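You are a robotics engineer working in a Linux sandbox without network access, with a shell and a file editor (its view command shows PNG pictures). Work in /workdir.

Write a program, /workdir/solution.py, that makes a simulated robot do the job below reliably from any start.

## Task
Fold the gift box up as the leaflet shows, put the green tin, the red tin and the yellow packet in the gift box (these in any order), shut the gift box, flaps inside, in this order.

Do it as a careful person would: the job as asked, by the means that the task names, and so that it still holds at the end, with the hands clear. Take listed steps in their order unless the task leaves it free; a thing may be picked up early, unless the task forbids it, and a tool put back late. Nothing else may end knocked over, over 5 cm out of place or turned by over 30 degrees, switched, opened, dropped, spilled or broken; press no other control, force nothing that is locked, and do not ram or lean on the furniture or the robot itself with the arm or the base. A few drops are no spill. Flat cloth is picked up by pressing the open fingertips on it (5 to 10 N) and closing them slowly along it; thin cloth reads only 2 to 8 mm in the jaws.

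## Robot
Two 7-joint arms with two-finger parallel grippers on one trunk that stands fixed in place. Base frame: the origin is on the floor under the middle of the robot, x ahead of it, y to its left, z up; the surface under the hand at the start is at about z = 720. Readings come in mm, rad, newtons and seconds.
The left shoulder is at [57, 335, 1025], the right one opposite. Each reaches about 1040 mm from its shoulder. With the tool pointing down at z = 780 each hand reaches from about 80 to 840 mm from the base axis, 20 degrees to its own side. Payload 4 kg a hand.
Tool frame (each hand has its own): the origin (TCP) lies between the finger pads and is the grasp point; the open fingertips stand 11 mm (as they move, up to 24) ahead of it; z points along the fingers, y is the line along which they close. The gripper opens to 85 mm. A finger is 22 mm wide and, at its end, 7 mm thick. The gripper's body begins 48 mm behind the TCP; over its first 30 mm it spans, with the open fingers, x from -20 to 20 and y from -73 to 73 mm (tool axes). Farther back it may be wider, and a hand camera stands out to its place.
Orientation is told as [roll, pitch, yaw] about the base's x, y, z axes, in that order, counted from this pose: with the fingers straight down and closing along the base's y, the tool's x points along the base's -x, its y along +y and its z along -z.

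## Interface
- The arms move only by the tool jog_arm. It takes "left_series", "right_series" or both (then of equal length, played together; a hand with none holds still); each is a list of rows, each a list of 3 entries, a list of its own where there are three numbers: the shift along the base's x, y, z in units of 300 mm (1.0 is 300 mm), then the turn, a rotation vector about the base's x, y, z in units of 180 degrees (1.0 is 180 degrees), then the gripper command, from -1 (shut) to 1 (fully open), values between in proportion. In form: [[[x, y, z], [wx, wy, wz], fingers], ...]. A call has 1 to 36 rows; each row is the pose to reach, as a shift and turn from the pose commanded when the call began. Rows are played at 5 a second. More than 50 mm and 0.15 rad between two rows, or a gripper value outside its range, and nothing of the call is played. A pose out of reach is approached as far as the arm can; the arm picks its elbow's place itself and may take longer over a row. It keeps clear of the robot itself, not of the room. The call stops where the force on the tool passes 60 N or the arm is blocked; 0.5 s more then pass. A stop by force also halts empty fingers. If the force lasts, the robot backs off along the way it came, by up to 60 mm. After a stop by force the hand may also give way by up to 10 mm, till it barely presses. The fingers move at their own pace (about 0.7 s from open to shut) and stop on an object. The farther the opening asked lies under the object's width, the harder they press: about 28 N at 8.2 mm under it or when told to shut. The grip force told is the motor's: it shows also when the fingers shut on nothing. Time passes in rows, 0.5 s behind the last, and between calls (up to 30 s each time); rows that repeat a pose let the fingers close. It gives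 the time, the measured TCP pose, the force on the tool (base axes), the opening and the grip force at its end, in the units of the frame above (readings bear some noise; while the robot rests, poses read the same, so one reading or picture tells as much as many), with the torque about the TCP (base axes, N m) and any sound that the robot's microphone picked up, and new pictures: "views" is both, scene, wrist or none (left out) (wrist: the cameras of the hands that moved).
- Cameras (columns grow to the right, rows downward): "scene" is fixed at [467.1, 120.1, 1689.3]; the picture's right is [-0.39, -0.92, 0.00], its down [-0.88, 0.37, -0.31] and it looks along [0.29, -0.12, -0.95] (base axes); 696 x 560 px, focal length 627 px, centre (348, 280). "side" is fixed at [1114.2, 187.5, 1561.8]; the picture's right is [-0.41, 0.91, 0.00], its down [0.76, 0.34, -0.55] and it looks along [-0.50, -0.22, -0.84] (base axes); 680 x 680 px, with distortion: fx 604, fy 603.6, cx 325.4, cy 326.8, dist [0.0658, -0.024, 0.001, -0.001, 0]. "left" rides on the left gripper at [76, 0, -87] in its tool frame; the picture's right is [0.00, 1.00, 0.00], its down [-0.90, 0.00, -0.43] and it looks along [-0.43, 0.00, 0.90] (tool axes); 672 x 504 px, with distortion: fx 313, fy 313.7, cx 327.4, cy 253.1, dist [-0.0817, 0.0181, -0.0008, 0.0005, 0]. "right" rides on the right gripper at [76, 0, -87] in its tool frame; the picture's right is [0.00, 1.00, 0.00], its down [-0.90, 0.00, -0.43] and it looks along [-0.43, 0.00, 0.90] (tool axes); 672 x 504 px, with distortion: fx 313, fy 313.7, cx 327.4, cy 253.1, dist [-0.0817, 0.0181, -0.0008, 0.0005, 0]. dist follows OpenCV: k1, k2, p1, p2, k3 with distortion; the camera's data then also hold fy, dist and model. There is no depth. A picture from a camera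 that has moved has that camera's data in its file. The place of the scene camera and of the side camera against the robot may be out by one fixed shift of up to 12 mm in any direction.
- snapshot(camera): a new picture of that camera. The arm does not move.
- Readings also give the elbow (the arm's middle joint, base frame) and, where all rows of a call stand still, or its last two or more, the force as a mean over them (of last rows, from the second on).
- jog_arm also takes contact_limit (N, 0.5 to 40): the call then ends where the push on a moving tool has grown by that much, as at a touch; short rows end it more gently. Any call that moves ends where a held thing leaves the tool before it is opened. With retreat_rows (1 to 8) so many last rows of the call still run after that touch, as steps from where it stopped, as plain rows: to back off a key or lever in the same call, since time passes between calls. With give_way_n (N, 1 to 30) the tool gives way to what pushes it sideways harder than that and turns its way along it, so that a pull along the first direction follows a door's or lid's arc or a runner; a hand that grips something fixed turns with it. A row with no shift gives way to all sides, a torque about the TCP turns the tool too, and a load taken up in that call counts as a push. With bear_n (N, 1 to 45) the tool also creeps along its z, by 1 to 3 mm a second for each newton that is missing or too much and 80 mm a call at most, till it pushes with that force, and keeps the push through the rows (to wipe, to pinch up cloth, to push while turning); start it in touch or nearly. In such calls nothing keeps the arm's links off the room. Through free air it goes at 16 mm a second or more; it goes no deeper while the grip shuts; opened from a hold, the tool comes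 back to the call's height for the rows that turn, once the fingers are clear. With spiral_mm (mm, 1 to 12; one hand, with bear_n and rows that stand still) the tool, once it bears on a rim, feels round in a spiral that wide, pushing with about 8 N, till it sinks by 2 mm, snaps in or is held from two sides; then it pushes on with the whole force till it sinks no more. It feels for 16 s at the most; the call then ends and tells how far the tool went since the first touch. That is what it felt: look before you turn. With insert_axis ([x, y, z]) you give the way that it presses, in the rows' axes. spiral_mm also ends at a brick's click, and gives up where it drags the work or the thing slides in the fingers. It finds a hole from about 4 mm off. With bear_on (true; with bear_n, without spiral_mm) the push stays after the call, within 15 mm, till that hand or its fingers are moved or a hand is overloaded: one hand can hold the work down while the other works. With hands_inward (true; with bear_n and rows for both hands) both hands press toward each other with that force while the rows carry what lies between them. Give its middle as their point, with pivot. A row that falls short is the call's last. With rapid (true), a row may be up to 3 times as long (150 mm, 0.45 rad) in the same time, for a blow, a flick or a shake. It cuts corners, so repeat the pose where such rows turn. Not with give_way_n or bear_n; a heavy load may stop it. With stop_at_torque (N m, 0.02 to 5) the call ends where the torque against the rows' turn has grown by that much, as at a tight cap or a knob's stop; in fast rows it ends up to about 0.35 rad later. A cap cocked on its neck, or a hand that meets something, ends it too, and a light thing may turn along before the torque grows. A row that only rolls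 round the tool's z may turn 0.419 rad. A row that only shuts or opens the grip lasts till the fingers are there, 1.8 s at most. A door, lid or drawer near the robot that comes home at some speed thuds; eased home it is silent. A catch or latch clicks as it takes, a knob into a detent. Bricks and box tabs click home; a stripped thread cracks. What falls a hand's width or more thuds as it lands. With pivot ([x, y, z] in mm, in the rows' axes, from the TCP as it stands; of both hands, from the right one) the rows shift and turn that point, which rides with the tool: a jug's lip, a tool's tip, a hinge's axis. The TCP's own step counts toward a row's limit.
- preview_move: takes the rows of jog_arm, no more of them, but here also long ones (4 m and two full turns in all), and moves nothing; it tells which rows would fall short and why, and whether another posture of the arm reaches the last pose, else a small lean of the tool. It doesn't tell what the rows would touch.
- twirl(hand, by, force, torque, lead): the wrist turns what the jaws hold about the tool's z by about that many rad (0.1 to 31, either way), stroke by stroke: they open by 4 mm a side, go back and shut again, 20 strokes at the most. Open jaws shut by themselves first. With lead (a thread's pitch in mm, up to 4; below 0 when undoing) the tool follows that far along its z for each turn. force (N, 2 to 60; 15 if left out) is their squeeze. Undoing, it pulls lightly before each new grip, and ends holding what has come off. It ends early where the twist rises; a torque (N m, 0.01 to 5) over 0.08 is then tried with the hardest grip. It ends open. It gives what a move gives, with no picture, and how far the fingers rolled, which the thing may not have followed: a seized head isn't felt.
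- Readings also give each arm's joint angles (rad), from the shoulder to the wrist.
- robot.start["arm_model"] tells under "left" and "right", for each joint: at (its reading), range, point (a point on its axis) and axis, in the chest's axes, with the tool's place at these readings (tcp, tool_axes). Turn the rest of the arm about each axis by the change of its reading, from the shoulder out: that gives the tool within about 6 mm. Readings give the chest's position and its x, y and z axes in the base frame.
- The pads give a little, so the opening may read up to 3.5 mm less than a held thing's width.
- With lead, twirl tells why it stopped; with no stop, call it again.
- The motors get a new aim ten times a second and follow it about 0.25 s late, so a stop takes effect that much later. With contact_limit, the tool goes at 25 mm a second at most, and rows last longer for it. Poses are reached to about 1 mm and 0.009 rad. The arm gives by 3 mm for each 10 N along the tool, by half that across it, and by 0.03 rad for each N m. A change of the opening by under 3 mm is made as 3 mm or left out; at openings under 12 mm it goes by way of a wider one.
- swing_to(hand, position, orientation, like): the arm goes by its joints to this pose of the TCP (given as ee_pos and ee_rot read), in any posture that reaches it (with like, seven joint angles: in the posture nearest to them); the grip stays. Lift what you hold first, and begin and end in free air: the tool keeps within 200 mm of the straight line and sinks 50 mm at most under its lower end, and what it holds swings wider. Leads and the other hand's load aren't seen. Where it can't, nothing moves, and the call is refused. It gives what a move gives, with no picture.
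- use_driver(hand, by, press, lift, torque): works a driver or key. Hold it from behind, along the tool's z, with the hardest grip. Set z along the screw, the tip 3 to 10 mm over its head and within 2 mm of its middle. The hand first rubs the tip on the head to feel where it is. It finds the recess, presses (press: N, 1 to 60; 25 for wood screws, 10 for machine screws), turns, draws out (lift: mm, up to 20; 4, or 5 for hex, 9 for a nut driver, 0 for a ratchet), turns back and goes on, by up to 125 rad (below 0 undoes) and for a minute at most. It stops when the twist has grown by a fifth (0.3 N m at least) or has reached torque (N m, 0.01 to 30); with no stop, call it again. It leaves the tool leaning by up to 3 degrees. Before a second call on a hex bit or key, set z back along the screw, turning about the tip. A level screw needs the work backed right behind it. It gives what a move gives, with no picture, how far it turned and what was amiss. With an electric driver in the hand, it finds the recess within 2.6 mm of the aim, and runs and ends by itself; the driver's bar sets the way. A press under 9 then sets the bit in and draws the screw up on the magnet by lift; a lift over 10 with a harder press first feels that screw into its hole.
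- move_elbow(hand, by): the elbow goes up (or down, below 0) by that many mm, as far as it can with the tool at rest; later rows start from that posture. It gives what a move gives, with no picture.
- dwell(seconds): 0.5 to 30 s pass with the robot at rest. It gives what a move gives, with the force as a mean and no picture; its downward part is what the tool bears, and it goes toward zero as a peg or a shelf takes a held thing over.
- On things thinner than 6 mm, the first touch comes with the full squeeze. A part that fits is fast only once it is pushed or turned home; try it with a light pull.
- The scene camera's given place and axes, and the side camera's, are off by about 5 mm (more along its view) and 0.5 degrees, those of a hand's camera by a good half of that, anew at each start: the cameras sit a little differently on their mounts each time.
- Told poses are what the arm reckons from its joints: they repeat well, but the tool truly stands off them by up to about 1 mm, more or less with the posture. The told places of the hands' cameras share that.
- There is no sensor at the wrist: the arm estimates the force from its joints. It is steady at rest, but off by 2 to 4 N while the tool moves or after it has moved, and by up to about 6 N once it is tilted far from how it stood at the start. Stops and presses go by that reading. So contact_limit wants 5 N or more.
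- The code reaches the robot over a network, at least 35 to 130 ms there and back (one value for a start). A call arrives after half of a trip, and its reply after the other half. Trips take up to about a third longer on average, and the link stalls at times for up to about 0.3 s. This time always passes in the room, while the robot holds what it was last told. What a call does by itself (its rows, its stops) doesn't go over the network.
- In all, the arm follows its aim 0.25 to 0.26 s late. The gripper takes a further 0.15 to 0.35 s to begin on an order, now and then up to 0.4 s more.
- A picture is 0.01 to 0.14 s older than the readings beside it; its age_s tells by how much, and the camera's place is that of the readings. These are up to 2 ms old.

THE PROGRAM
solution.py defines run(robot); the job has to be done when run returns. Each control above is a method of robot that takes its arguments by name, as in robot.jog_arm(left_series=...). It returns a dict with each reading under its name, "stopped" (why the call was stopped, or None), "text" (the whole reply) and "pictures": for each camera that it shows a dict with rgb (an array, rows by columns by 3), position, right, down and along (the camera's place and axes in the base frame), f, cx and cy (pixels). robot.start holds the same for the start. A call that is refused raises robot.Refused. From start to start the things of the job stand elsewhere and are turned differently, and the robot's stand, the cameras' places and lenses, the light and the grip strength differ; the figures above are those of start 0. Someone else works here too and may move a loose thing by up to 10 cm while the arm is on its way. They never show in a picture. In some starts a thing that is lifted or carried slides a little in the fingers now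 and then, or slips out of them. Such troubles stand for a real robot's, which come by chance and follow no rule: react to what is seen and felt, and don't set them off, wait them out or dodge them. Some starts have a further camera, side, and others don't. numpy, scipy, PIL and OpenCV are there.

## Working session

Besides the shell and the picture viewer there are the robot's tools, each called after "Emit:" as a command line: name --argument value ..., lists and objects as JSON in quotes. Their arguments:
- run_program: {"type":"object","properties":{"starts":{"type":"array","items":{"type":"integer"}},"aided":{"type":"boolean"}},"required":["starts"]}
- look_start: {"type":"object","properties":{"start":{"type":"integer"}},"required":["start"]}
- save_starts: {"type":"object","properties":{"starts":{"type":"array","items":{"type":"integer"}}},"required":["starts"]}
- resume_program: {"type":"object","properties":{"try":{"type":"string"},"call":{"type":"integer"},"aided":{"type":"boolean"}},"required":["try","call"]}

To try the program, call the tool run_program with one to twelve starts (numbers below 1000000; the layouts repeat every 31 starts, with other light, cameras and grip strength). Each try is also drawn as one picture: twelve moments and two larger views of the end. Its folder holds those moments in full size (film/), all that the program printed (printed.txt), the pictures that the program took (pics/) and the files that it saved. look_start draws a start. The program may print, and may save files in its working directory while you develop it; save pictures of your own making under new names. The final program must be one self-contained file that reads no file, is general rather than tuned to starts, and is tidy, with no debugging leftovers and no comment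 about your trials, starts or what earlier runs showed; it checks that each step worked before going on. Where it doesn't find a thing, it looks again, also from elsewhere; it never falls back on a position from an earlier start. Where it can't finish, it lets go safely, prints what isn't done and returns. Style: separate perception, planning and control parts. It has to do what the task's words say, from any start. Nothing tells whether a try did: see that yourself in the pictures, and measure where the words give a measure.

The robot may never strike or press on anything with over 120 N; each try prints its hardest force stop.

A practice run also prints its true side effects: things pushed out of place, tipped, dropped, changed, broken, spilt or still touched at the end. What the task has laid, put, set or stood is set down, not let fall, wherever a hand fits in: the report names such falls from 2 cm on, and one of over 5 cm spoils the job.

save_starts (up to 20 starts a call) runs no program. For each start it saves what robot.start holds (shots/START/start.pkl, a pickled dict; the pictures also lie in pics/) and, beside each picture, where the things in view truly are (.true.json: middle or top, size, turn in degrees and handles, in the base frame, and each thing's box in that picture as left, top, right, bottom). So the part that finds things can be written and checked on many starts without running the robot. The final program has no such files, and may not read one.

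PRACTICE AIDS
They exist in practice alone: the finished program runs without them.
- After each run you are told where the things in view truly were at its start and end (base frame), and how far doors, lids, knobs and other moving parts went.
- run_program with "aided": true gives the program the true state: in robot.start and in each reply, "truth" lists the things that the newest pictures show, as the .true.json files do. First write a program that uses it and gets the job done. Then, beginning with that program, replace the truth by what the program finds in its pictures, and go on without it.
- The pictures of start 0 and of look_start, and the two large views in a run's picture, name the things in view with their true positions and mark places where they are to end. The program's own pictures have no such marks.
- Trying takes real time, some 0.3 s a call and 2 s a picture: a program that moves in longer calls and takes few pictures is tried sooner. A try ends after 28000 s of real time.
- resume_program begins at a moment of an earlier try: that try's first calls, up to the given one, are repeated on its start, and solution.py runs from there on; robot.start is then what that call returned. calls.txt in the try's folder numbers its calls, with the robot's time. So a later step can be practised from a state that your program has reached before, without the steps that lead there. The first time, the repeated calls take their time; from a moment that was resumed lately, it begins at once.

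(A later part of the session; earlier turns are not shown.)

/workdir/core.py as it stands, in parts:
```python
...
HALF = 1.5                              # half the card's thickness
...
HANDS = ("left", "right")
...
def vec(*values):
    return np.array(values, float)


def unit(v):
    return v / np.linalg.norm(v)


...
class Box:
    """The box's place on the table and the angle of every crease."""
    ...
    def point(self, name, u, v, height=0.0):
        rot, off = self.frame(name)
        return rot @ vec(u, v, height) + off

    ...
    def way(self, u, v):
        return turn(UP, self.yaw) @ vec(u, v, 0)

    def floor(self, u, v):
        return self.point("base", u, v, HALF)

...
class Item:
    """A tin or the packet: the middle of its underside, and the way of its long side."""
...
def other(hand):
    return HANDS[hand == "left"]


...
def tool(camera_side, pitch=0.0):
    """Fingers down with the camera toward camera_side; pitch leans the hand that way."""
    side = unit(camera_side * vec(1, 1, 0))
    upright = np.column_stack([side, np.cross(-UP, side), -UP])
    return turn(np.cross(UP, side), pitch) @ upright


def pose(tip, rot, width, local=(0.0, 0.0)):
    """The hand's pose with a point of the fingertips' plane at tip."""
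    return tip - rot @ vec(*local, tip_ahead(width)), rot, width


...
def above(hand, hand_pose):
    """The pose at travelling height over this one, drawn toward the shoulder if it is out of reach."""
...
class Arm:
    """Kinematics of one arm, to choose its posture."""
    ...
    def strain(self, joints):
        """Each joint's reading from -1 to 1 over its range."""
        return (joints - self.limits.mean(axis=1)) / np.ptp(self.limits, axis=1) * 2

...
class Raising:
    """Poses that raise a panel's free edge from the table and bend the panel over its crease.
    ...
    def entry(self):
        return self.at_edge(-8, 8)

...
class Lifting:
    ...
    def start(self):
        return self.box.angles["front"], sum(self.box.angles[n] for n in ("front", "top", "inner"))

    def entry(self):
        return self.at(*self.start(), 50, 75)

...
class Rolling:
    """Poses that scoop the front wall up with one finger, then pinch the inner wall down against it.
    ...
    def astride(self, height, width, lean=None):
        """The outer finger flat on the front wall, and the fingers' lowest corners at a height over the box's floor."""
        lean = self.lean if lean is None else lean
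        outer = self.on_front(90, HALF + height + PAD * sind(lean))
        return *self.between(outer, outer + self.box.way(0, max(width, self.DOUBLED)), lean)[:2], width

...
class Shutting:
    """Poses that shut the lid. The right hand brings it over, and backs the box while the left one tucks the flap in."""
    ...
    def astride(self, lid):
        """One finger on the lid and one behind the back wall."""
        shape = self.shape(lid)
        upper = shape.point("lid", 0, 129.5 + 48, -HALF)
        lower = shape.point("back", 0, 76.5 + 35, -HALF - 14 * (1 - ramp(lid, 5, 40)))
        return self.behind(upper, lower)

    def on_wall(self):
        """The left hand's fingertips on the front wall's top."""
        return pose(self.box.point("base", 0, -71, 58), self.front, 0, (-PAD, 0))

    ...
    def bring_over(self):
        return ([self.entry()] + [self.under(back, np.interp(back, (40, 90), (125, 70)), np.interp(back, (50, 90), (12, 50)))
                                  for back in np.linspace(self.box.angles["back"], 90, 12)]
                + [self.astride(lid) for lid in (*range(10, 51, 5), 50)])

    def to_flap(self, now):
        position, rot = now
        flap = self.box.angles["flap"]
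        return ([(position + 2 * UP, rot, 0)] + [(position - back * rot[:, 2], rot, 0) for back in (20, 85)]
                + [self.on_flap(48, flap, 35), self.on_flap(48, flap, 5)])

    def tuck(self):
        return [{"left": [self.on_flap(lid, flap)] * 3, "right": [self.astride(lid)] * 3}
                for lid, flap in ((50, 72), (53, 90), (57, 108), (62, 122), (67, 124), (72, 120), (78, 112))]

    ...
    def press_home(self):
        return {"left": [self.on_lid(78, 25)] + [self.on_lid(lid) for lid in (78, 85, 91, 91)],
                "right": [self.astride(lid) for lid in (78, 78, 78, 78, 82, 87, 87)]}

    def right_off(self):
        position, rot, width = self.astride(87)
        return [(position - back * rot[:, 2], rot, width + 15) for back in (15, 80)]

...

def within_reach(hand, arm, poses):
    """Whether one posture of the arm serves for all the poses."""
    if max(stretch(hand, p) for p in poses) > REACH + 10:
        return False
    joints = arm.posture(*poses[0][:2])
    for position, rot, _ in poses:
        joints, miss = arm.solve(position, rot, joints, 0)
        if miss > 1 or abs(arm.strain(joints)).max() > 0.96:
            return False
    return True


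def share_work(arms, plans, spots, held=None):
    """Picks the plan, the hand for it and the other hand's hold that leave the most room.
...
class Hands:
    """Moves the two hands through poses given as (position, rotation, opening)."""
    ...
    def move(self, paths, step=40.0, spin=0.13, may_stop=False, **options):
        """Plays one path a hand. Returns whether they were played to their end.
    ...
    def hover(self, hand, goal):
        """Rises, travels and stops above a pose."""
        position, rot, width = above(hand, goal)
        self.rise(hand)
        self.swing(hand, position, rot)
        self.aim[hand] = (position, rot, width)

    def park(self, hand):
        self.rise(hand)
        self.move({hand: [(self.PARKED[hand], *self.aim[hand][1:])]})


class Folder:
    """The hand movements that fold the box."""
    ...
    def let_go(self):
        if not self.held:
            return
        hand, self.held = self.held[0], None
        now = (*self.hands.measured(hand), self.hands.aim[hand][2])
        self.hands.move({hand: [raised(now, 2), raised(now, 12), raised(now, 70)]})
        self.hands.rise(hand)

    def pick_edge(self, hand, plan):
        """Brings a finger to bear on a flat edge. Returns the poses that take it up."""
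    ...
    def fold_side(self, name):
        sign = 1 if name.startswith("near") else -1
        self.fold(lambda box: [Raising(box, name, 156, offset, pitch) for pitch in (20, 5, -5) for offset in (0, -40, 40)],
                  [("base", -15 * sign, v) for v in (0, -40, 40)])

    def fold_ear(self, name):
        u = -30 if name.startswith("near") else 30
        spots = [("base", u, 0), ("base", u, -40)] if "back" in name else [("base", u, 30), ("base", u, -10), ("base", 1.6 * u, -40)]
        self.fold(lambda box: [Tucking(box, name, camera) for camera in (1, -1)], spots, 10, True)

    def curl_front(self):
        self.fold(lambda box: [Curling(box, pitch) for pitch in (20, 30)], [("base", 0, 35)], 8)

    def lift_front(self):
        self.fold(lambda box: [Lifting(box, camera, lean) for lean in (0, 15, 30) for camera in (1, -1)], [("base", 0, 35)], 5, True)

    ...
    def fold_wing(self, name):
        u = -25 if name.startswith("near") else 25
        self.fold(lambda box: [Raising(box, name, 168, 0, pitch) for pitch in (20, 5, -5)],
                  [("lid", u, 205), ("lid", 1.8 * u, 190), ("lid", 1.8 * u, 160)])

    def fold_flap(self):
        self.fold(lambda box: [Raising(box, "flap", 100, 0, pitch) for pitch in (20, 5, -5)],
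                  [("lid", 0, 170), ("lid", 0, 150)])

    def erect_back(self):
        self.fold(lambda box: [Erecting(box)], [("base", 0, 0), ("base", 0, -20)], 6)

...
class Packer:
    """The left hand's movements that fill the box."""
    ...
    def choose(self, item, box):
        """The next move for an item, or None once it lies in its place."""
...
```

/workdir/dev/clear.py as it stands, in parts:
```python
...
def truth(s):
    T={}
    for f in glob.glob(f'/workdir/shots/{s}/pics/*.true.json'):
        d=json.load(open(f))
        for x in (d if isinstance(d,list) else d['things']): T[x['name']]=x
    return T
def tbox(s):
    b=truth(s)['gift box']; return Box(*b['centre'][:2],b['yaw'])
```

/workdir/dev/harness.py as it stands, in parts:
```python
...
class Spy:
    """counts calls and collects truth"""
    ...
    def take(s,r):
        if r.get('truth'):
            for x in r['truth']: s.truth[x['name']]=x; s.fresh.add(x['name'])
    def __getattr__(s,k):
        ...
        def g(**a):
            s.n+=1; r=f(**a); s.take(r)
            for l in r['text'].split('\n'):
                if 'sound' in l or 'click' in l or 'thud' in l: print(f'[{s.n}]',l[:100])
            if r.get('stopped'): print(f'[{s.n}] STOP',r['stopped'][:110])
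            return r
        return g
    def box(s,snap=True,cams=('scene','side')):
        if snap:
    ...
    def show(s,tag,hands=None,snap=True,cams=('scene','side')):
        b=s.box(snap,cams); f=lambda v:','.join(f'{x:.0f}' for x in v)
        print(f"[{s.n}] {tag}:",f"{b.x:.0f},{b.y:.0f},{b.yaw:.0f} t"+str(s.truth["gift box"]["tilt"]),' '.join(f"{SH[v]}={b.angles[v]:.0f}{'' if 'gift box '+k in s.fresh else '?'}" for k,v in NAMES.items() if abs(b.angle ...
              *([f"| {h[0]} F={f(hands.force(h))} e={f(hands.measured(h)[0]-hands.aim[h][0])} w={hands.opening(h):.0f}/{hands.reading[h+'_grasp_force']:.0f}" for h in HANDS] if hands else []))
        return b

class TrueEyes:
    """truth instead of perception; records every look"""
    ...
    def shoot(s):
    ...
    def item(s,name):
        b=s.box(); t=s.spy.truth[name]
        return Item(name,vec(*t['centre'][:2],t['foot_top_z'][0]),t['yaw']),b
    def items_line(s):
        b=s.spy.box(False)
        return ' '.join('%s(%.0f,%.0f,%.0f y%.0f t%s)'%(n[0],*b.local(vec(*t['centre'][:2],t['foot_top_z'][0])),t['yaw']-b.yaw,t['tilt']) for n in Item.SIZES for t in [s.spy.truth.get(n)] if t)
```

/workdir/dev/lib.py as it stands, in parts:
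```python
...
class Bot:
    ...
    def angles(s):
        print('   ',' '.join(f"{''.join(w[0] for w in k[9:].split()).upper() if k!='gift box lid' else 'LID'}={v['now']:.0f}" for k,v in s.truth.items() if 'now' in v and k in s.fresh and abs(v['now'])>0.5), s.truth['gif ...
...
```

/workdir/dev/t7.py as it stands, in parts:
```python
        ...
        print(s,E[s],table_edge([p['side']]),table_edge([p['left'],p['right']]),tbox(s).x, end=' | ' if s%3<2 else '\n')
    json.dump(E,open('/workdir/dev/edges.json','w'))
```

```bash
cd /workdir; python3 - <<'E'
import json
E=json.load(open('dev/edges.json'))
E={k:min((335,386,437,488),key=lambda e:abs(e-v)) for k,v in E.items()}
json.dump(E,open('dev/edges.json','w')); print(E)
s=open('core.py').read()
s=s.replace('''def within_reach(hand, arm, poses):''','''def work_places(edge, items):
    """Where the box is folded, and where it is filled and shut: near the table's edge, clear of the items' board."""
    row = max((a.position - b.position for a in items for b in items), key=np.linalg.norm)
    nearest = min(item.position[1] for item in items)
    board = nearest - 50 * abs(unit(row)).sum()
    x = max(edge + 90, 470)
    return Box(x, min(-220, board - 238), 180), Box(x, min(-70, board - 100, nearest - 165), 180)


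def within_reach(hand, arm, poses):''')
open('core.py','w').write(s)
E
cat > dev/t8.py <<'E'
import sys,time; sys.path.insert(0,'/workdir/dev')
from clear import *
import core
EDGE=json.load(open('/workdir/dev/edges.json'))
def items(s):
    T=truth(s); return [Item(n,vec(*T[n]['centre'][:2],726),T[n]['yaw']) for n in Item.SIZES]
class H:
    def __init__(s,st): s.arms={h:Arm(st,h) for h in HANDS}
class Dry(Folder):
    def fold(s,plans,spots,seconds=0,keep=False): s.take_places(plans,spots,keep)
    def take_places(s,plans,spots,keep=False):
        box=s.look()
        try: rank,hand,touch=share_work(s.hands.arms,plans(box),[box.point(*sp,HALF) for sp in spots],s.held if keep else None)
        except Trouble: s.log.append('FAIL'); s.held=None; return
        s.held=(other(hand),touch)
core.print=lambda *a: LOG.append(f"{a[1]}{a[2][1][0]}{a[2][0]}" if a[0]=='share' else f"k{a[2][0]}{a[1]}")
for s in map(int,sys.argv[1:]):
    t0=time.time(); LOG=[]; st=start(s); box=tbox(s); d=Dry(H(st),lambda: box); d.log=LOG
    A,B=work_places(EDGE[str(s)],items(s))
    d.fold_side('near side'); box=Box(A.x,A.y,180,{'near side':88}); d.held=None
    d.fold_side('far side'); box.angles['far side']=88
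    for n in('near back ear','far back ear','far front ear','near front ear'):
        d.fold_ear(n); box.angles[n]=88
    d.curl_front(); box.angles.update(top=64,inner=8); d.lift_front(); box.angles.update(front=28,top=66,inner=12)
    d.take_places(lambda box: [Rolling(box, lean) for lean in (0, 15, 30)], [("base", 0, 35)], True)
    box.angles.update(front=90,top=88,inner=91); box=Box(B.x,B.y,180,box.angles); d.held=None
    for n in('near wing','far wing'): d.fold_wing(n); box.angles[n]=97
    d.fold_flap(); box.angles['flap']=57; d.erect_back(); box.angles['back']=36
    p=Packer(d.hands,None); r=[]
    for it in items(s):
        pl=p.choose(it,box); r.append(type(pl).__name__[0]+str(round(np.degrees(np.arccos(-pl.entry()[1][2,2])))))
        if isinstance(pl,Nudging):
            it.position=pl.goal; pl=p.choose(it,box); r.append(type(pl).__name__[0])
        if it.round:
            it.position=box.floor(5,2); pl=p.choose(it,box); r.append('n'+(str(round(np.degrees(np.arccos(-pl.entry()[1][2,2])))) if pl else 'FAIL'))
    S=Shutting(box,0); a=d.hands.arms
    ok=within_reach('right',a['right'],[above('right',S.entry())]+S.bring_over()+[S.astride(87)]+S.right_off()), within_reach('left',a['left'],[above('left',S.on_wall()),S.on_wall()]+S.to_flap(S.on_wall()[:2])+[t['left'][0] for t in S.tuck()]+S.press_home()['left'])
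    print(s,f'{A.x:.0f},{A.y:.0f},{B.y:.0f}',' '.join(LOG),'|',' '.join(r),ok,f'{time.time()-t0:.0f}s',flush=True)
E
(python3 dev/t8.py $(seq 0 2 30) > /tmp/a.txt 2>&1 &) ; timeout 560 python3 dev/t8.py $(seq 1 2 29) > /tmp/b.txt 2>&1; sleep 15; cat /tmp/a.txt /tmp/b.txt | sort -n
```

```text
{'0': 488, '1': 437, '2': 437, '3': 437, '4': 386, '5': 488, '6': 335, '7': 437, '8': 335, '9': 386, '10': 488, '11': 437, '12': 437, '13': 437, '14': 437, '15': 386, '16': 437, '17': 437, '18': 386, '19': 386, '20': 437, '21': 437, '22': 488, '23': 437, '24': 386, '25': 437, '26': 335, '27': 386, '28': 437, '29': 488, '30': 437}
0 578,-220,-70 50r0 41r3 47r0 47r0 34r0 40l0 50l0 38l4 30l1 47r0 48r1 50r0 49r0 | C0 n0 C10 n0 N40 C (True, True) 13s
1 527,-220,-74 50r0 41r3 47r0 47r0 39r0 40l0 50l0 38l4 32l0 37r1 50r0 50r0 49r0 | C5 n0 C0 n0 C0 (True, True) 15s
2 527,-220,-77 50r0 41r3 47r0 47r0 39r0 40l0 50l0 38l4 32l0 37r1 50r0 50r0 49r0 | C5 n0 C0 n0 C0 (True, True) 14s
3 527,-220,-70 50l0 41r3 47r0 47r0 39r0 40l0 50l0 38l4 32l0 37r1 50r0 50r0 49r0 | C20 n0 C0 n0 C0 (True, True) 15s
4 476,-227,-89 50l0 50r0 47r0 47r0 39r0 23l1 50l0 38l4 32l0 40r1 50r0 50r0 49r0 | C0 n0 C0 n0 C0 (True, True) 14s
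5 578,-220,-70 50l0 41r3 47r0 47r0 34r0 40l0 50l0 38l4 30l1 47r0 48r1 50r0 49r0 | C5 n0 C0 n0 C0 (True, True) 12s
6 470,-220,-84 50l0 50r0 47r0 47r0 40l0 23l1 50l0 38l4 32l0 45r1 50r0 50r0 49r0 | C0 n0 C0 n0 C0 (True, True) 16s
7 527,-220,-78 45r1 41r3 47r0 47r0 39r0 40l0 50l0 38l4 32l0 37r1 50r0 50r0 49r0 | C0 n0 C0 n0 N10 C (True, True) 14s
8 470,-260,-122 50l0 50r0 47r0 47r0 39r0 23l1 41r0 38l4 32l0 40r1 50r0 50r0 49r0 | C0 n0 C0 n0 C0 (True, True) 15s
9 476,-220,-70 50l0 50r0 47r0 47r0 40l0 23l1 50l0 38l4 32l0 48r1 50r0 50r0 49r0 | C5 n0 C0 n0 C0 (True, True) 17s
10 578,-220,-79 50l0 41r3 47r0 47r0 34r0 40l0 50l0 38l4 30l1 47r0 48r1 50r0 49r0 | C10 n0 C0 n0 C0 (True, True) 12s
11 527,-220,-70 50l0 41r3 47r0 47r0 39r0 40l0 50l0 38l4 32l0 37r1 50r0 50r0 49r0 | C0 n0 C0 n0 N10 C (True, True) 15s
12 527,-220,-70 50l0 41r3 47r0 47r0 39r0 40l0 50l0 38l4 32l0 37r1 50r0 50r0 49r0 | C20 n0 C5 n0 C0 (True, True) 15s
13 527,-220,-87 48l0 41r3 47r0 47r0 39r0 40l0 50l0 38l4 32l0 37r1 50r0 50r0 49r0 | C5 n0 C0 n0 C0 (True, True) 15s
14 527,-220,-70 48l0 41r3 47r0 47r0 39r0 40l0 50l0 38l4 32l0 37r1 50r0 50r0 49r0 | C20 n0 C5 n0 C0 (True, True) 16s
15 476,-220,-70 50r0 50r0 47r0 47r0 40l0 23l1 50l0 38l4 32l0 48r1 50r0 50r0 49r0 | C10 n0 C0 n0 C0 (True, True) 17s
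16 527,-231,-93 50l0 41r3 47r0 47r0 39r0 40l0 50l0 38l4 32l0 37r1 50r0 50r0 49r0 | C15 n0 C0 n0 C0 (True, True) 16s
17 527,-220,-70 50l0 41r3 47r0 47r0 39r0 40l0 50l0 38l4 32l0 37r1 50r0 50r0 49r0 | C0 n0 C0 n0 C0 (True, True) 17s
18 476,-220,-70 50l0 50r0 47r0 47r0 40l0 23l1 50l0 38l4 32l0 48r1 50r0 50r0 49r0 | C5 n0 C0 n0 C0 (True, True) 19s
19 476,-220,-70 50r0 50r0 47r0 47r0 40l0 23l1 50l0 38l4 32l0 48r1 50r0 50r0 49r0 | C0 n0 C0 n0 N20 C (True, True) 19s
20 527,-220,-70 50l0 41r3 47r0 47r0 39r0 40l0 50l0 38l4 32l0 37r1 50r0 50r0 49r0 | C0 n0 C0 n0 C0 (True, True) 17s
21 527,-220,-70 50r0 41r3 47r0 47r0 39r0 40l0 50l0 38l4 32l0 37r1 50r0 50r0 49r0 | C0 n0 C0 n0 C0 (True, True) 18s
22 578,-255,-130 31r2 41r3 47r0 47r0 38r0 40l0 50l0 38l4 30l1 42r0 48r1 50r0 49r0 | C20 n5 C5 n0 C0 (True, True) 18s
23 527,-220,-70 50l0 41r3 47r0 47r0 39r0 40l0 50l0 38l4 32l0 37r1 50r0 50r0 49r0 | C5 n0 C0 n0 C0 (True, True) 18s
24 476,-232,-104 50l0 50r0 47r0 47r0 39r0 23l1 50l0 38l4 32l0 40r1 50r0 50r0 49r0 | C0 n0 C0 n0 C10 (True, True) 16s
25 527,-220,-70 48l0 41r3 47r0 47r0 39r0 40l0 50l0 38l4 32l0 37r1 50r0 50r0 49r0 | C0 n0 C0 n0 C0 (True, True) 17s
26 470,-220,-70 50l0 50r0 47r0 47r0 40l0 23l1 50l0 38l4 32l0 48r1 50r0 50r0 49r0 | C0 n0 C0 n0 C0 (True, True) 19s
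27 476,-220,-70 50l0 50r0 47r0 47r0 40l0 23l1 50l0 38l4 32l0 48r1 50r0 50r0 49r0 | C0 n0 C0 n0 N20 C (True, True) 19s
28 527,-220,-70 43r2 41r3 47r0 47r0 39r0 40l0 50l0 38l4 32l0 37r1 50r0 50r0 49r0 | C0 n0 C0 n0 C10 (True, True) 17s
29 578,-220,-70 48l0 41r3 47r0 47r0 34r0 40l0 50l0 38l4 30l1 47r0 48r1 50r0 49r0 | C0 n0 C15 n0 N40 C (True, True) 14s
30 527,-220,-70 50l0 41r3 47r0 47r0 39r0 40l0 50l0 38l4 32l0 37r1 50r0 50r0 49r0 | C0 n0 C0 n0 C0 (True, True) 16s
```

```bash
cd /workdir; cat > dev/full_aided.py <<'E'
import sys,json; sys.path.insert(0,'/workdir/dev')
from harness import *
core.print=lambda *a: None
def layout(spy):
    import clear
    b=spy.truth['gift box']['centre']
    return min(range(31),key=lambda s:np.hypot(clear.tbox(s).x-b[0],clear.tbox(s).y-b[1]))
def run(robot):
    spy=Spy(robot); hands=Hands(spy); eyes=TrueEyes(spy,hands); f=Folder(hands,eyes.box); p=Packer(hands,eyes)
    spy.side='side' in robot.start['pictures']
    def step(tag,fn,*a):
        eyes.tag=tag; r=fn(*a); eyes.tag='after '+tag; eyes.shoot(); spy.show(f"{tag} {r or ''} t={hands.reading['time_s']:.0f}",snap=False)
    try:
        eyes.tag='start'; box=eyes.box(); edge=json.load(open('/workdir/dev/edges.json'))[str(layout(spy))]
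        for k in (1,-1):
            for hand,v in (('right',200),('left',-130)):
                hands.hover(hand,pose(box.floor(0,v),tool(box.way(k,0)),85))
            eyes.tag='survey'; eyes.shoot()
        A,B=work_places(edge,[Item(n,vec(*spy.truth[n]['centre']),0) for n in Item.SIZES])
        step('near',f.fold_side,'near side')
        step('slide',f.slide,'right','near side',A,Y)
        step('far',f.fold_side,'far side')
        for n in('near back ear','far back ear','far front ear','near front ear'): step(n,f.fold_ear,n)
        step('curl',f.curl_front); step('lift',f.lift_front); step('roll',f.roll_front)
        step('slide2',f.slide,'left','front',B,-X)
        for n in('near wing','far wing'): step(n,f.fold_wing,n)
        step('flap',f.fold_flap); step('erect',f.erect_back); f.let_go()
        for n in Item.SIZES: step(n,p.pack,n)
        print(eyes.items_line())
        step('shut',f.shut)
        for h in HANDS: hands.park(h)
        step('rest',hands.wait,20)
    except Trouble as e:
        print('TROUBLE',eyes.tag,e,[hands.arms[h].strain(vec(*hands.reading[h+'_joint angles'])).round(2) for h in HANDS]); eyes.shoot(); spy.show('end',hands,snap=False)
E
cat > solution.py <<'E'
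import sys; sys.path.insert(0,'/workdir/dev')
from full_aided import run
E
python3 -c "import solution"
```

```text
(no output)
```

Emit:
run_program --starts '[22,28,0,8]' --aided true

```text
start 22: the program ran to its end; ended at 101 s after 61 calls; force stops 1, the hardest at 75 N; side effects: none; picture: runs/048_start22/film.png
truly, at the start (base frame, mm): gift box middle [664.0, -268.0, 721.0], turned 163.0 degrees; green tin middle [795.0, 42.0, 735.0], turned -88.0 degrees; gift box inside top [664.0, -270.0, 723.0], turned 163.0 degrees; red tin middle [700.0, 38.0, 735.0], turned -88.0 degrees; yellow packet middle [600.0, 35.0, 735.0], turned -88.0 degrees; gift box right back ear middle [526.0, -333.0, 721.0], turned to 0.0 degrees (shut 90.0, open 0.0); gift box right side middle [556.0, -235.0, 721.0], turned to -0.0 degrees (shut 90.0, open 0.0); gift box right lid wing middle [507.0, -434.0, 721.0], turned to 0.0 degrees (shut 90.0, open 0.0); narrow parts board middle [695.0, 38.0, 723.0], turned -88.0 degrees; gift box back wall middle [634.0, -367.0, 721.0], turned to -0.0 degrees (shut 90.0, open 0.0); gift box right front ear middle [586.0, -137.0, 721.0], turned to -0.0 degrees (shut 90.0, open 0.0); gift box lid middle [606.0, -461.0, 721.0], turned to 0.0 degrees (shut 90.0, open 0.0); gift box front wall middle [694.0, -169.0, 721.0], turned to -0.0 degrees (shut 90.0, open 0.0); gift box wall top middle [703.0, -141.0, 721.0], turned to -0.0 degrees (shut 90.0, open 0.0); gift box lid flap middle [579.0, -550.0, 721.0], turned to 0.0 degrees (shut 90.0, open 0.0); gift box left back ear middle [743.0, -399.0, 721.0], turned to 0.0 degrees (shut 90.0, open 0.0)
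truly, at the end (base frame, mm): gift box middle [670.0, -270.0, 721.0], turned 165.0 degrees; green tin middle [795.0, 42.0, 735.0], turned -88.0 degrees; gift box inside top [670.0, -271.0, 723.0], turned 165.0 degrees; red tin middle [700.0, 38.0, 735.0], turned -88.0 degrees; yellow packet middle [600.0, 35.0, 735.0], turned -88.0 degrees; gift box right side middle [561.0, -241.0, 722.0], turned to 0.0 degrees (shut 90.0, open 0.0); gift box right back ear middle [535.0, -340.0, 722.0], turned to 0.0 degrees (shut 90.0, open 0.0); gift box right front ear middle [587.0, -142.0, 722.0], turned to 0.0 degrees (shut 90.0, open 0.0); gift box back wall middle [644.0, -370.0, 721.0], turned to 0.0 degrees (shut 90.0, open 0.0); gift box front wall middle [697.0, -170.0, 722.0], turned to 0.1 degrees (shut 90.0, open 0.0); gift box wall top middle [704.0, -141.0, 722.0], turned to -0.0 degrees (shut 90.0, open 0.0); gift box right lid wing middle [519.0, -441.0, 722.0], turned to 0.0 degrees (shut 90.0, open 0.0); gift box inner wall middle [712.0, -113.0, 722.0], turned to -0.0 degrees (shut 90.0, open 0.0); gift box lid middle [618.0, -464.0, 721.0], turned to -0.0 degrees (shut 90.0, open 0.0); gift box left side middle [780.0, -299.0, 722.0], turned to 0.1 degrees (shut 90.0, open 0.0); gift box left back ear middle [753.0, -398.0, 722.0], turned to 0.0 degrees (shut 90.0, open 0.0)
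truly, parts that move: gift box right back ear turns from 90 (shut) to 0 (open) degrees: 0 at the start, 0 to 0 on the way, 0 at the end; gift box right side turns from 90 (shut) to 0 (open) degrees: -0 at the start, -0 to 0.1 on the way, 0 at the end; gift box right lid wing turns from 90 (shut) to 0 (open) degrees: 0 at the start, 0 to 0 on the way, 0 at the end; gift box back wall turns from 90 (shut) to 0 (open) degrees: -0 at the start, -0 to -0 on the way, 0 at the end; gift box right front ear turns from 90 (shut) to 0 (open) degrees: -0 at the start, -0 to -0 on the way, 0 at the end; gift box lid turns from 90 (shut) to 0 (open) degrees: 0 at the start, 0 to 0 on the way, -0 at the end; gift box front wall turns from 90 (shut) to 0 (open) degrees: -0 at the start, -0 to 0.1 on the way, 0.1 at the end; gift box wall top turns from 90 (shut) to 0 (open) degrees: -0 at the start, -0 to -0 on the way, -0 at the end
[44] near  t=82: 670,-270,165 t0 
[57] STOP stopped in row 6 (right hand): the force on the tool passed its limit at 75 N (the readings are from after the
TROUBLE slide stopped in row 6 (right hand): the force on the tool passed its limit at 75 N (the readings are from after the stop); the commanded pose is now the measured one [array([-0.51,  0.39, -0.46,  0.55,  0.01,  0.5 ,  0.59]), array([ 0.27,  0.68,  0.03,  0.75, -0.36, -0.85,  0.33])]
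[61] end: 670,-270,165 t0  | l F=2,1,-0 e=0,0,0 w=0/23 | r F=0,-1,-3 e=0,0,0 w=50/0

start 28: the program ran to its end; ended at 87 s after 56 calls; force stops 0; side effects: none; picture: runs/048_start28/film.png
truly, at the start (base frame, mm): gift box middle [648.0, -274.0, 721.0], turned -178.0 degrees; green tin middle [549.0, 144.0, 735.0], turned 86.0 degrees; gift box inside top [648.0, -276.0, 723.0], turned -178.0 degrees; red tin middle [644.0, 137.0, 735.0], turned 86.0 degrees; yellow packet middle [744.0, 129.0, 735.0], turned 86.0 degrees; gift box right side middle [535.0, -278.0, 721.0], turned to -0.0 degrees (shut 90.0, open 0.0); gift box right front ear middle [531.0, -175.0, 721.0], turned to -0.0 degrees (shut 90.0, open 0.0); gift box right back ear middle [538.0, -380.0, 721.0], turned to 0.0 degrees (shut 90.0, open 0.0); gift box front wall middle [644.0, -171.0, 721.0], turned to -0.0 degrees (shut 90.0, open 0.0); gift box wall top middle [643.0, -141.0, 721.0], turned to -0.0 degrees (shut 90.0, open 0.0); gift box back wall middle [651.0, -377.0, 721.0], turned to -0.0 degrees (shut 90.0, open 0.0); gift box inner wall middle [642.0, -111.0, 721.0], turned to 0.0 degrees (shut 90.0, open 0.0); narrow parts board middle [649.0, 137.0, 723.0], turned 86.0 degrees; gift box right lid wing middle [552.0, -482.0, 721.0], turned to 0.0 degrees (shut 90.0, open 0.0); gift box left side middle [761.0, -270.0, 721.0], turned to -0.0 degrees (shut 90.0, open 0.0); gift box left front ear middle [757.0, -168.0, 721.0], turned to -0.0 degrees (shut 90.0, open 0.0)
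truly, at the end (base frame, mm): gift box middle [652.0, -275.0, 722.0], turned -177.0 degrees; green tin middle [549.0, 144.0, 735.0], turned 86.0 degrees; gift box inside top [652.0, -276.0, 723.0], turned -177.0 degrees; red tin middle [644.0, 137.0, 735.0], turned 86.0 degrees; yellow packet middle [744.0, 129.0, 735.0], turned 86.0 degrees; gift box right side middle [539.0, -281.0, 722.0], turned to 0.0 degrees (shut 90.0, open 0.0); gift box right back ear middle [545.0, -384.0, 722.0], turned to 0.0 degrees (shut 90.0, open 0.0); gift box right front ear middle [533.0, -179.0, 722.0], turned to 0.0 degrees (shut 90.0, open 0.0); gift box back wall middle [658.0, -378.0, 722.0], turned to -0.0 degrees (shut 90.0, open 0.0); gift box right lid wing middle [562.0, -485.0, 722.0], turned to 0.0 degrees (shut 90.0, open 0.0); gift box front wall middle [646.0, -172.0, 722.0], turned to 0.0 degrees (shut 90.0, open 0.0); gift box lid middle [664.0, -476.0, 721.0], turned to 0.0 degrees (shut 90.0, open 0.0); gift box wall top middle [644.0, -142.0, 722.0], turned to -0.0 degrees (shut 90.0, open 0.0); gift box inner wall middle [643.0, -112.0, 722.0], turned to -0.0 degrees (shut 90.0, open 0.0); gift box left side middle [765.0, -268.0, 722.0], turned to 0.0 degrees (shut 90.0, open 0.0); gift box left back ear middle [771.0, -370.0, 722.0], turned to 0.0 degrees (shut 90.0, open 0.0)
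truly, parts that move: gift box right side turns from 90 (shut) to 0 (open) degrees: -0 at the start, -0 to -0 on the way, 0 at the end; gift box right front ear turns from 90 (shut) to 0 (open) degrees: -0 at the start, -0 to -0 on the way, 0 at the end; gift box right back ear turns from 90 (shut) to 0 (open) degrees: 0 at the start, 0 to 0 on the way, 0 at the end; gift box front wall turns from 90 (shut) to 0 (open) degrees: -0 at the start, -0 to -0 on the way, 0 at the end; gift box wall top turns from 90 (shut) to 0 (open) degrees: -0 at the start, -0 to -0 on the way, -0 at the end; gift box back wall turns from 90 (shut) to 0 (open) degrees: -0 at the start, -0 to -0 on the way, -0 at the end; gift box inner wall turns from 90 (shut) to 0 (open) degrees: 0 at the start, 0 to 0 on the way, -0 at the end; gift box right lid wing turns from 90 (shut) to 0 (open) degrees: 0 at the start, 0 to 0 on the way, 0 at the end
[44] near  t=79: 652,-275,-177 t0 
TROUBLE slide it found no way there; nothing moved [array([-0.51,  0.37, -0.49,  0.55,  0.05,  0.5 , -0.49]), array([-0.16,  0.2 , -0.22,  0.57,  0.2 ,  0.25,  0.85])]
[56] end: 652,-275,-177 t0  | l F=-1,-0,-0 e=1,-0,0 w=0/24 | r F=0,1,0 e=0,0,-1 w=40/0

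start 0: the program ran to its end; ended at 297 s after 174 calls; force stops 0; side effects: none; picture: runs/048_start0/film.png
truly, at the start (base frame, mm): gift box middle [633.0, -46.0, 721.0], turned -161.0 degrees; green tin middle [710.0, 205.0, 735.0], turned 84.0 degrees; gift box inside top [634.0, -47.0, 723.0], turned -161.0 degrees; red tin middle [805.0, 195.0, 735.0], turned 84.0 degrees; yellow packet middle [904.0, 185.0, 735.0], turned 84.0 degrees; gift box right back ear middle [560.0, -180.0, 721.0], turned to 0.0 degrees (shut 90.0, open 0.0); gift box right side middle [526.0, -83.0, 721.0], turned to -0.0 degrees (shut 90.0, open 0.0); gift box right lid wing middle [604.0, -272.0, 721.0], turned to 0.0 degrees (shut 90.0, open 0.0); gift box back wall middle [667.0, -143.0, 721.0], turned to -0.0 degrees (shut 90.0, open 0.0); gift box right front ear middle [493.0, 14.0, 721.0], turned to -0.0 degrees (shut 90.0, open 0.0); gift box lid middle [700.0, -236.0, 721.0], turned to 0.0 degrees (shut 90.0, open 0.0); gift box inner wall middle [580.0, 108.0, 721.0], turned to -0.0 degrees (shut 90.0, open 0.0); gift box front wall middle [599.0, 52.0, 721.0], turned to -0.0 degrees (shut 90.0, open 0.0); gift box wall top middle [589.0, 80.0, 721.0], turned to -0.0 degrees (shut 90.0, open 0.0); gift box left back ear middle [774.0, -105.0, 721.0], turned to 0.0 degrees (shut 90.0, open 0.0); gift box lid flap middle [730.0, -324.0, 721.0], turned to 0.0 degrees (shut 90.0, open 0.0)
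truly, at the end (base frame, mm): gift box middle [578.0, -223.0, 721.0], turned 180.0 degrees; green tin middle [710.0, 205.0, 735.0], turned 84.0 degrees; gift box inside top [578.0, -225.0, 723.0], turned 180.0 degrees; red tin middle [805.0, 195.0, 735.0], turned 84.0 degrees; yellow packet middle [904.0, 185.0, 735.0], turned 84.0 degrees; gift box right back ear middle [520.0, -296.0, 748.0], turned to 89.0 degrees (shut 90.0, open 0.0); gift box right side middle [491.0, -223.0, 748.0], turned to 89.8 degrees (shut 90.0, open 0.0); gift box left front ear middle [637.0, -150.0, 749.0], turned to 89.0 degrees (shut 90.0, open 0.0); gift box left back ear middle [636.0, -297.0, 749.0], turned to 88.7 degrees (shut 90.0, open 0.0); gift box left side middle [666.0, -224.0, 748.0], turned to 87.2 degrees (shut 90.0, open 0.0); gift box back wall middle [577.0, -326.0, 722.0], turned to 0.1 degrees (shut 90.0, open 0.0); gift box front wall middle [578.0, -120.0, 722.0], turned to 0.0 degrees (shut 90.0, open 0.0); gift box wall top middle [579.0, -90.0, 722.0], turned to -0.0 degrees (shut 90.0, open 0.0); gift box right front ear middle [481.0, -122.0, 748.0], turned to -22.8 degrees (shut 90.0, open 0.0); gift box inner wall middle [579.0, -60.0, 722.0], turned to -0.0 degrees (shut 90.0, open 0.0); gift box lid middle [577.0, -424.0, 722.0], turned to -0.1 degrees (shut 90.0, open 0.0)
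truly, parts that move: gift box right back ear turns from 90 (shut) to 0 (open) degrees: 0 at the start, -44.8 to 149.6 on the way, 89 at the end; gift box right side turns from 90 (shut) to 0 (open) degrees: -0 at the start, -0 to 150.8 on the way, 89.8 at the end; gift box right lid wing turns from 90 (shut) to 0 (open) degrees: 0 at the start, 0 to 0 on the way, 0 at the end; gift box back wall turns from 90 (shut) to 0 (open) degrees: -0 at the start, -0.1 to 0.2 on the way, 0.1 at the end; gift box right front ear turns from 90 (shut) to 0 (open) degrees: -0 at the start, -44.8 to -0 on the way, -22.8 at the end; gift box lid turns from 90 (shut) to 0 (open) degrees: 0 at the start, -0.2 to 0.1 on the way, -0.1 at the end; gift box inner wall turns from 90 (shut) to 0 (open) degrees: -0 at the start, -0 to -0 on the way, -0 at the end; gift box front wall turns from 90 (shut) to 0 (open) degrees: -0 at the start, -0 to 0.2 on the way, 0 at the end
[43] near  t=76: 638,-46,-161 t0 NBE=-23 NFE=-23
[64] slide  t=99: 578,-220,-180 t0 NBE=-23 NFE=-23
[92] far  t=154: 577,-222,179 t0 NBE=-23 FBE=-12 NFE=-23 FFE=-12
[119] near back ear  t=208: 578,-223,179 t0 FBE=-12 NFE=-23 FFE=-12
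[137] far back ear  t=234: 578,-223,179 t0 NFE=-23 FFE=-12
[164] far front ear  t=291: 578,-223,180 t0 NFE=-23
TROUBLE near front ear left hand out of reach, approached as far as the arm can: row 3 (row 3: the arm would meet the other arm; short by 10.0 mm and 0.0 rad) [array([ 0.24,  0.48, -0.22, -0.38,  0.29,  0.57,  0.6 ]), array([ 0.04,  0.45, -0.21, -0.35,  0.18,  0.7 ,  0.31])]
[174] end: 578,-223,180 t0 NFE=-23 | l F=-0,-0,-2 e=0,0,0 w=0/22 | r F=-0,0,0 e=-0,0,-1 w=40/0

start 8: the program ran to its end; ended at 422 s after 238 calls; force stops 0; side effects: none; picture: runs/048_start8/film.png
truly, at the start (base frame, mm): gift box middle [501.0, -244.0, 721.0], turned -179.0 degrees; green tin middle [465.0, 135.0, 735.0], turned 63.0 degrees; gift box inside top [501.0, -246.0, 723.0], turned -179.0 degrees; red tin middle [550.0, 91.0, 735.0], turned 63.0 degrees; yellow packet middle [639.0, 45.0, 735.0], turned 63.0 degrees; gift box back wall middle [502.0, -347.0, 721.0], turned to -0.0 degrees (shut 90.0, open 0.0); gift box left back ear middle [615.0, -345.0, 721.0], turned to 0.0 degrees (shut 90.0, open 0.0); gift box left side middle [614.0, -243.0, 721.0], turned to -0.0 degrees (shut 90.0, open 0.0); gift box lid middle [503.0, -445.0, 721.0], turned to 0.0 degrees (shut 90.0, open 0.0); narrow parts board middle [554.0, 89.0, 723.0], turned 63.0 degrees; gift box left lid wing middle [605.0, -447.0, 721.0], turned to 0.0 degrees (shut 90.0, open 0.0); gift box right back ear middle [389.0, -348.0, 721.0], turned to 0.0 degrees (shut 90.0, open 0.0); gift box right side middle [387.0, -245.0, 721.0], turned to -0.0 degrees (shut 90.0, open 0.0); gift box right lid wing middle [400.0, -449.0, 721.0], turned to 0.0 degrees (shut 90.0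, open 0.0); gift box front wall middle [500.0, -141.0, 721.0], turned to -0.0 degrees (shut 90.0, open 0.0); gift box left front ear middle [613.0, -140.0, 721.0], turned to -0.0 degrees (shut 90.0, open 0.0)
truly, at the end (base frame, mm): gift box middle [473.0, -270.0, 721.0], turned 180.0 degrees; green tin middle [465.0, 135.0, 735.0], turned 63.0 degrees; gift box inside top [473.0, -272.0, 723.0], turned 180.0 degrees; red tin middle [550.0, 91.0, 735.0], turned 63.0 degrees; yellow packet middle [639.0, 45.0, 735.0], turned 63.0 degrees; gift box inner wall middle [474.0, -114.0, 750.0], turned to 1.1 degrees (shut 90.0, open 0.0); gift box wall top middle [474.0, -139.0, 734.0], turned to 20.9 degrees (shut 90.0, open 0.0); gift box right front ear middle [416.0, -196.0, 749.0], turned to 89.2 degrees (shut 90.0, open 0.0); gift box front wall middle [474.0, -168.0, 727.0], turned to 11.5 degrees (shut 90.0, open 0.0); gift box left front ear middle [531.0, -197.0, 749.0], turned to 89.2 degrees (shut 90.0, open 0.0); gift box right side middle [386.0, -270.0, 748.0], turned to 88.5 degrees (shut 90.0, open 0.0); narrow parts board middle [554.0, 89.0, 723.0], turned 63.0 degrees; gift box left side middle [560.0, -271.0, 748.0], turned to 88.7 degrees (shut 90.0, open 0.0); gift box right back ear middle [415.0, -344.0, 749.0], turned to 88.6 degrees (shut 90.0, open 0.0); gift box left back ear middle [530.0, -345.0, 749.0], turned to 88.6 degrees (shut 90.0, open 0.0); gift box back wall middle [472.0, -374.0, 722.0], turned to 0.1 degrees (shut 90.0, open 0.0)
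truly, parts that move: gift box back wall turns from 90 (shut) to 0 (open) degrees: -0 at the start, -0 to 0.2 on the way, 0.1 at the end; gift box left back ear turns from 90 (shut) to 0 (open) degrees: 0 at the start, -37.1 to 149.5 on the way, 88.6 at the end; gift box left side turns from 90 (shut) to 0 (open) degrees: -0 at the start, -0 to 149 on the way, 88.7 at the end; gift box lid turns from 90 (shut) to 0 (open) degrees: 0 at the start, -0.2 to 0 on the way, -0.1 at the end; gift box left lid wing turns from 90 (shut) to 0 (open) degrees: 0 at the start, 0 to 0 on the way, 0 at the end; gift box right back ear turns from 90 (shut) to 0 (open) degrees: 0 at the start, -32.7 to 149.3 on the way, 88.6 at the end; gift box right side turns from 90 (shut) to 0 (open) degrees: -0 at the start, -0 to 147.9 on the way, 88.5 at the end; gift box right lid wing turns from 90 (shut) to 0 (open) degrees: 0 at the start, 0 to 0 on the way, 0 at the end
[37] STOP stopped in row 5 (left hand): the held thing left the tool; the commanded pose is now the measured one
[44] near  t=78: 503,-244,-179 t0 NBE=-16 NFE=-16
[65] slide  t=105: 470,-260,-180 t0 NBE=-16 NFE=-16
[92] far  t=160: 470,-260,180 t0 NBE=-16 FBE=-18 NFE=-16 FFE=-18
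[119] near back ear  t=210: 472,-262,180 t0 FBE=-18 NFE=-16 FFE=-18
[146] far back ear  t=259: 472,-263,180 t0 NFE=-16 FFE=-18
[173] far front ear  t=307: 473,-264,180 t0 NFE=-16
[198] near front ear  t=363: 473,-264,180 t0 
[227] curl  t=413: 473,-271,180 t0 front=12 top=21 inner=1
[234] STOP stopped in row 9 (left hand): the arm was blocked (hand on the other arm); the commanded pose is now the measu
TROUBLE lift stopped in row 9 (left hand): the arm was blocked (hand on the other arm); the commanded pose is now the measured one [array([ 0.13,  0.24, -0.27,  0.5 ,  0.39,  0.28, -0.63]), array([ 0.18,  0.36, -0.15, -0.01,  0.16,  0.75,  0.14])]
[238] end: 473,-270,180 t0 front=12 top=21 inner=1 | l F=0,-5,1 e=0,0,0 w=0/27 | r F=-1,0,3 e=0,0,0 w=40/0
```

```bash
cd /workdir; cat runs/048_start22/calls.txt | cut -c1-220 | sed -n 1,62p; ls runs/048_start22/film
```

```text
1 0.1 s snapshot
2 0.1 s snapshot
3 0.2 s snapshot
4 0.3 s snapshot
5 3.0 s swing_to
6 5.7 s swing_to
7 5.7 s snapshot
8 5.8 s snapshot
9 5.9 s snapshot
10 5.9 s snapshot
11 15.7 s swing_to
12 25.5 s swing_to
13 25.6 s snapshot
14 25.6 s snapshot
15 25.7 s snapshot
16 25.8 s snapshot
17 25.8 s snapshot
18 25.9 s snapshot
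19 26.0 s snapshot
20 26.1 s snapshot
21 32.2 s jog_arm
22 37.8 s swing_to
23 39.6 s jog_arm
24 40.9 s jog_arm
25 41.9 s jog_arm
26 42.6 s jog_arm
27 43.4 s jog_arm
28 50.4 s swing_to
29 50.5 s snapshot
30 50.6 s snapshot
31 50.6 s snapshot
32 50.7 s snapshot
33 52.8 s jog_arm
34 54.0 s jog_arm
35 55.3 s jog_arm
36 63.1 s jog_arm
37 64.5 s jog_arm
38 77.0 s dwell
39 80.7 s jog_arm
40 81.9 s jog_arm
41 81.9 s snapshot
42 82.0 s snapshot
43 82.1 s snapshot
44 82.2 s snapshot
45 83.7 s jog_arm
46 84.8 s jog_arm
47 89.6 s jog_arm
48 89.6 s snapshot
49 89.7 s snapshot
50 89.8 s snapshot
51 89.8 s snapshot
52 98.6 s swing_to
53 98.7 s snapshot
54 98.7 s snapshot
55 98.8 s snapshot
56 98.9 s snapshot
57 100.7 s jog_arm
58 100.7 s snapshot
59 100.8 s snapshot
60 100.9 s snapshot
61 101.0 s snapshot
00_0s.png
01_6s.png
02_16s.png
03_26s.png
04_32s.png
05_43s.png
06_50s.png
07_63s.png
08_82s.png
09_90s.png
10_99s.png
11_101s.png
```

View /workdir/runs/048_start22/film.png

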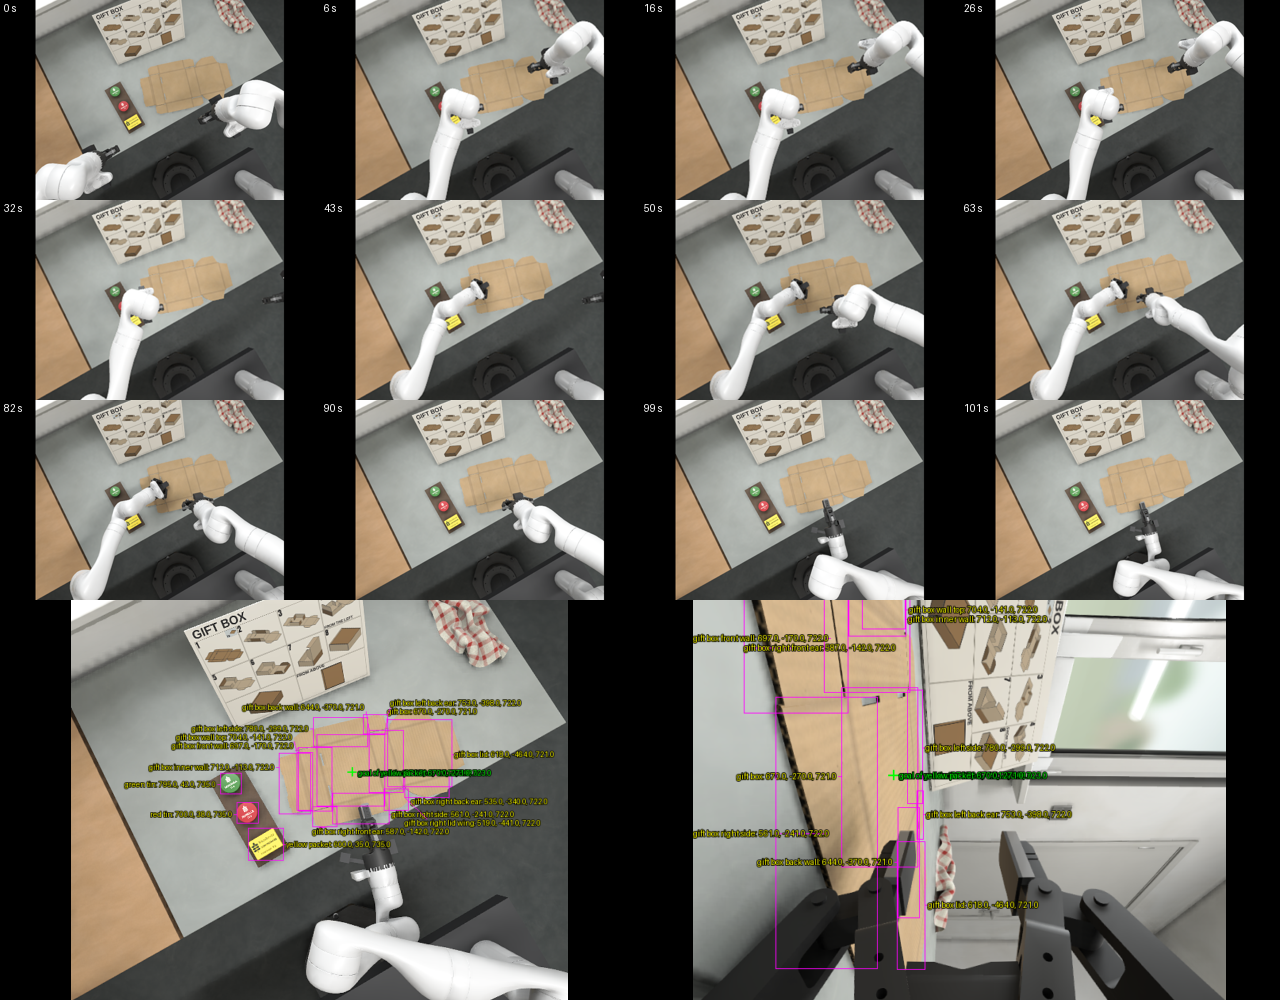

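```bash
cd /workdir; python3 - <<'E'
s=open('dev/harness.py').read()
s=s.replace('''            s.n+=1; r=f(**a); s.take(r)
''','''            s.n+=1; r=f(**a); s.take(r)
            if k!='snapshot' and 'left_ee_pos' in r:
                fm=lambda v:','.join(f'{x:.1f}' for x in v)
                who=' '.join(f"{h[0].upper()}x{len(a[h+'_series'])}" for h in HANDS if h+'_series' in a) or a.get('hand','')
                with open('log.txt','a') as o: o.write(f"[{s.n}] t={r['time_s']:.1f} {k} {who} "+' '.join(f"| {h[0]} p={fm(r[h+'_ee_pos'])} F={fm(r[h+'_contact_force'])} w={r[h+'_width']:.1f}/{r[h+'_grasp_force']:.0f}" for h in HANDS)+f" {(r.get('stopped') or '')[:90]}\\n")
''')
open('dev/harness.py','w').write(s)
E
cat > solution.py <<'E'
import sys; sys.path.insert(0,'/workdir/dev')
from harness import *
def run(robot):
    spy=Spy(robot,20); hands=Hands(spy); f=Folder(hands,lambda: spy.box())
    show=lambda tag: spy.show(str(tag),hands)
    hand,plan=f.take_places(lambda box: [Raising(box, 'near side', 156, offset, pitch) for pitch in (20, 5, -5) for offset in (0, -40, 40)],[("base", -15, v) for v in (0, -40, 40)])
    show('entry'); 
    path=f.pick_edge(hand,plan); show('edge')
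    for k in range(0,14,2):
        hands.move({hand:path[k:k+2]},spin=0.08); show(k)
E
python3 -c "import solution"; grep -n "push\|share" runs/019_start22/printed.txt | head
```

```text
1:share 46 (1, 'left') [ 682. -275.  749.] lean 10.0
2:push 11.7
7:share 44 (3, 'right') [ 561. -250.  750.] lean 30.0
8:push 11.4
11:share 47 (0, 'right') [ 614. -240.  749.] lean 38.0
14:share 47 (0, 'right') [ 555. -210.  750.] lean 20.0
17:share 44 (0, 'right') [ 550. -131.  750.] lean 30.0
20:share 41 (1, 'right') [ 621. -127.  750.] lean 38.0
```

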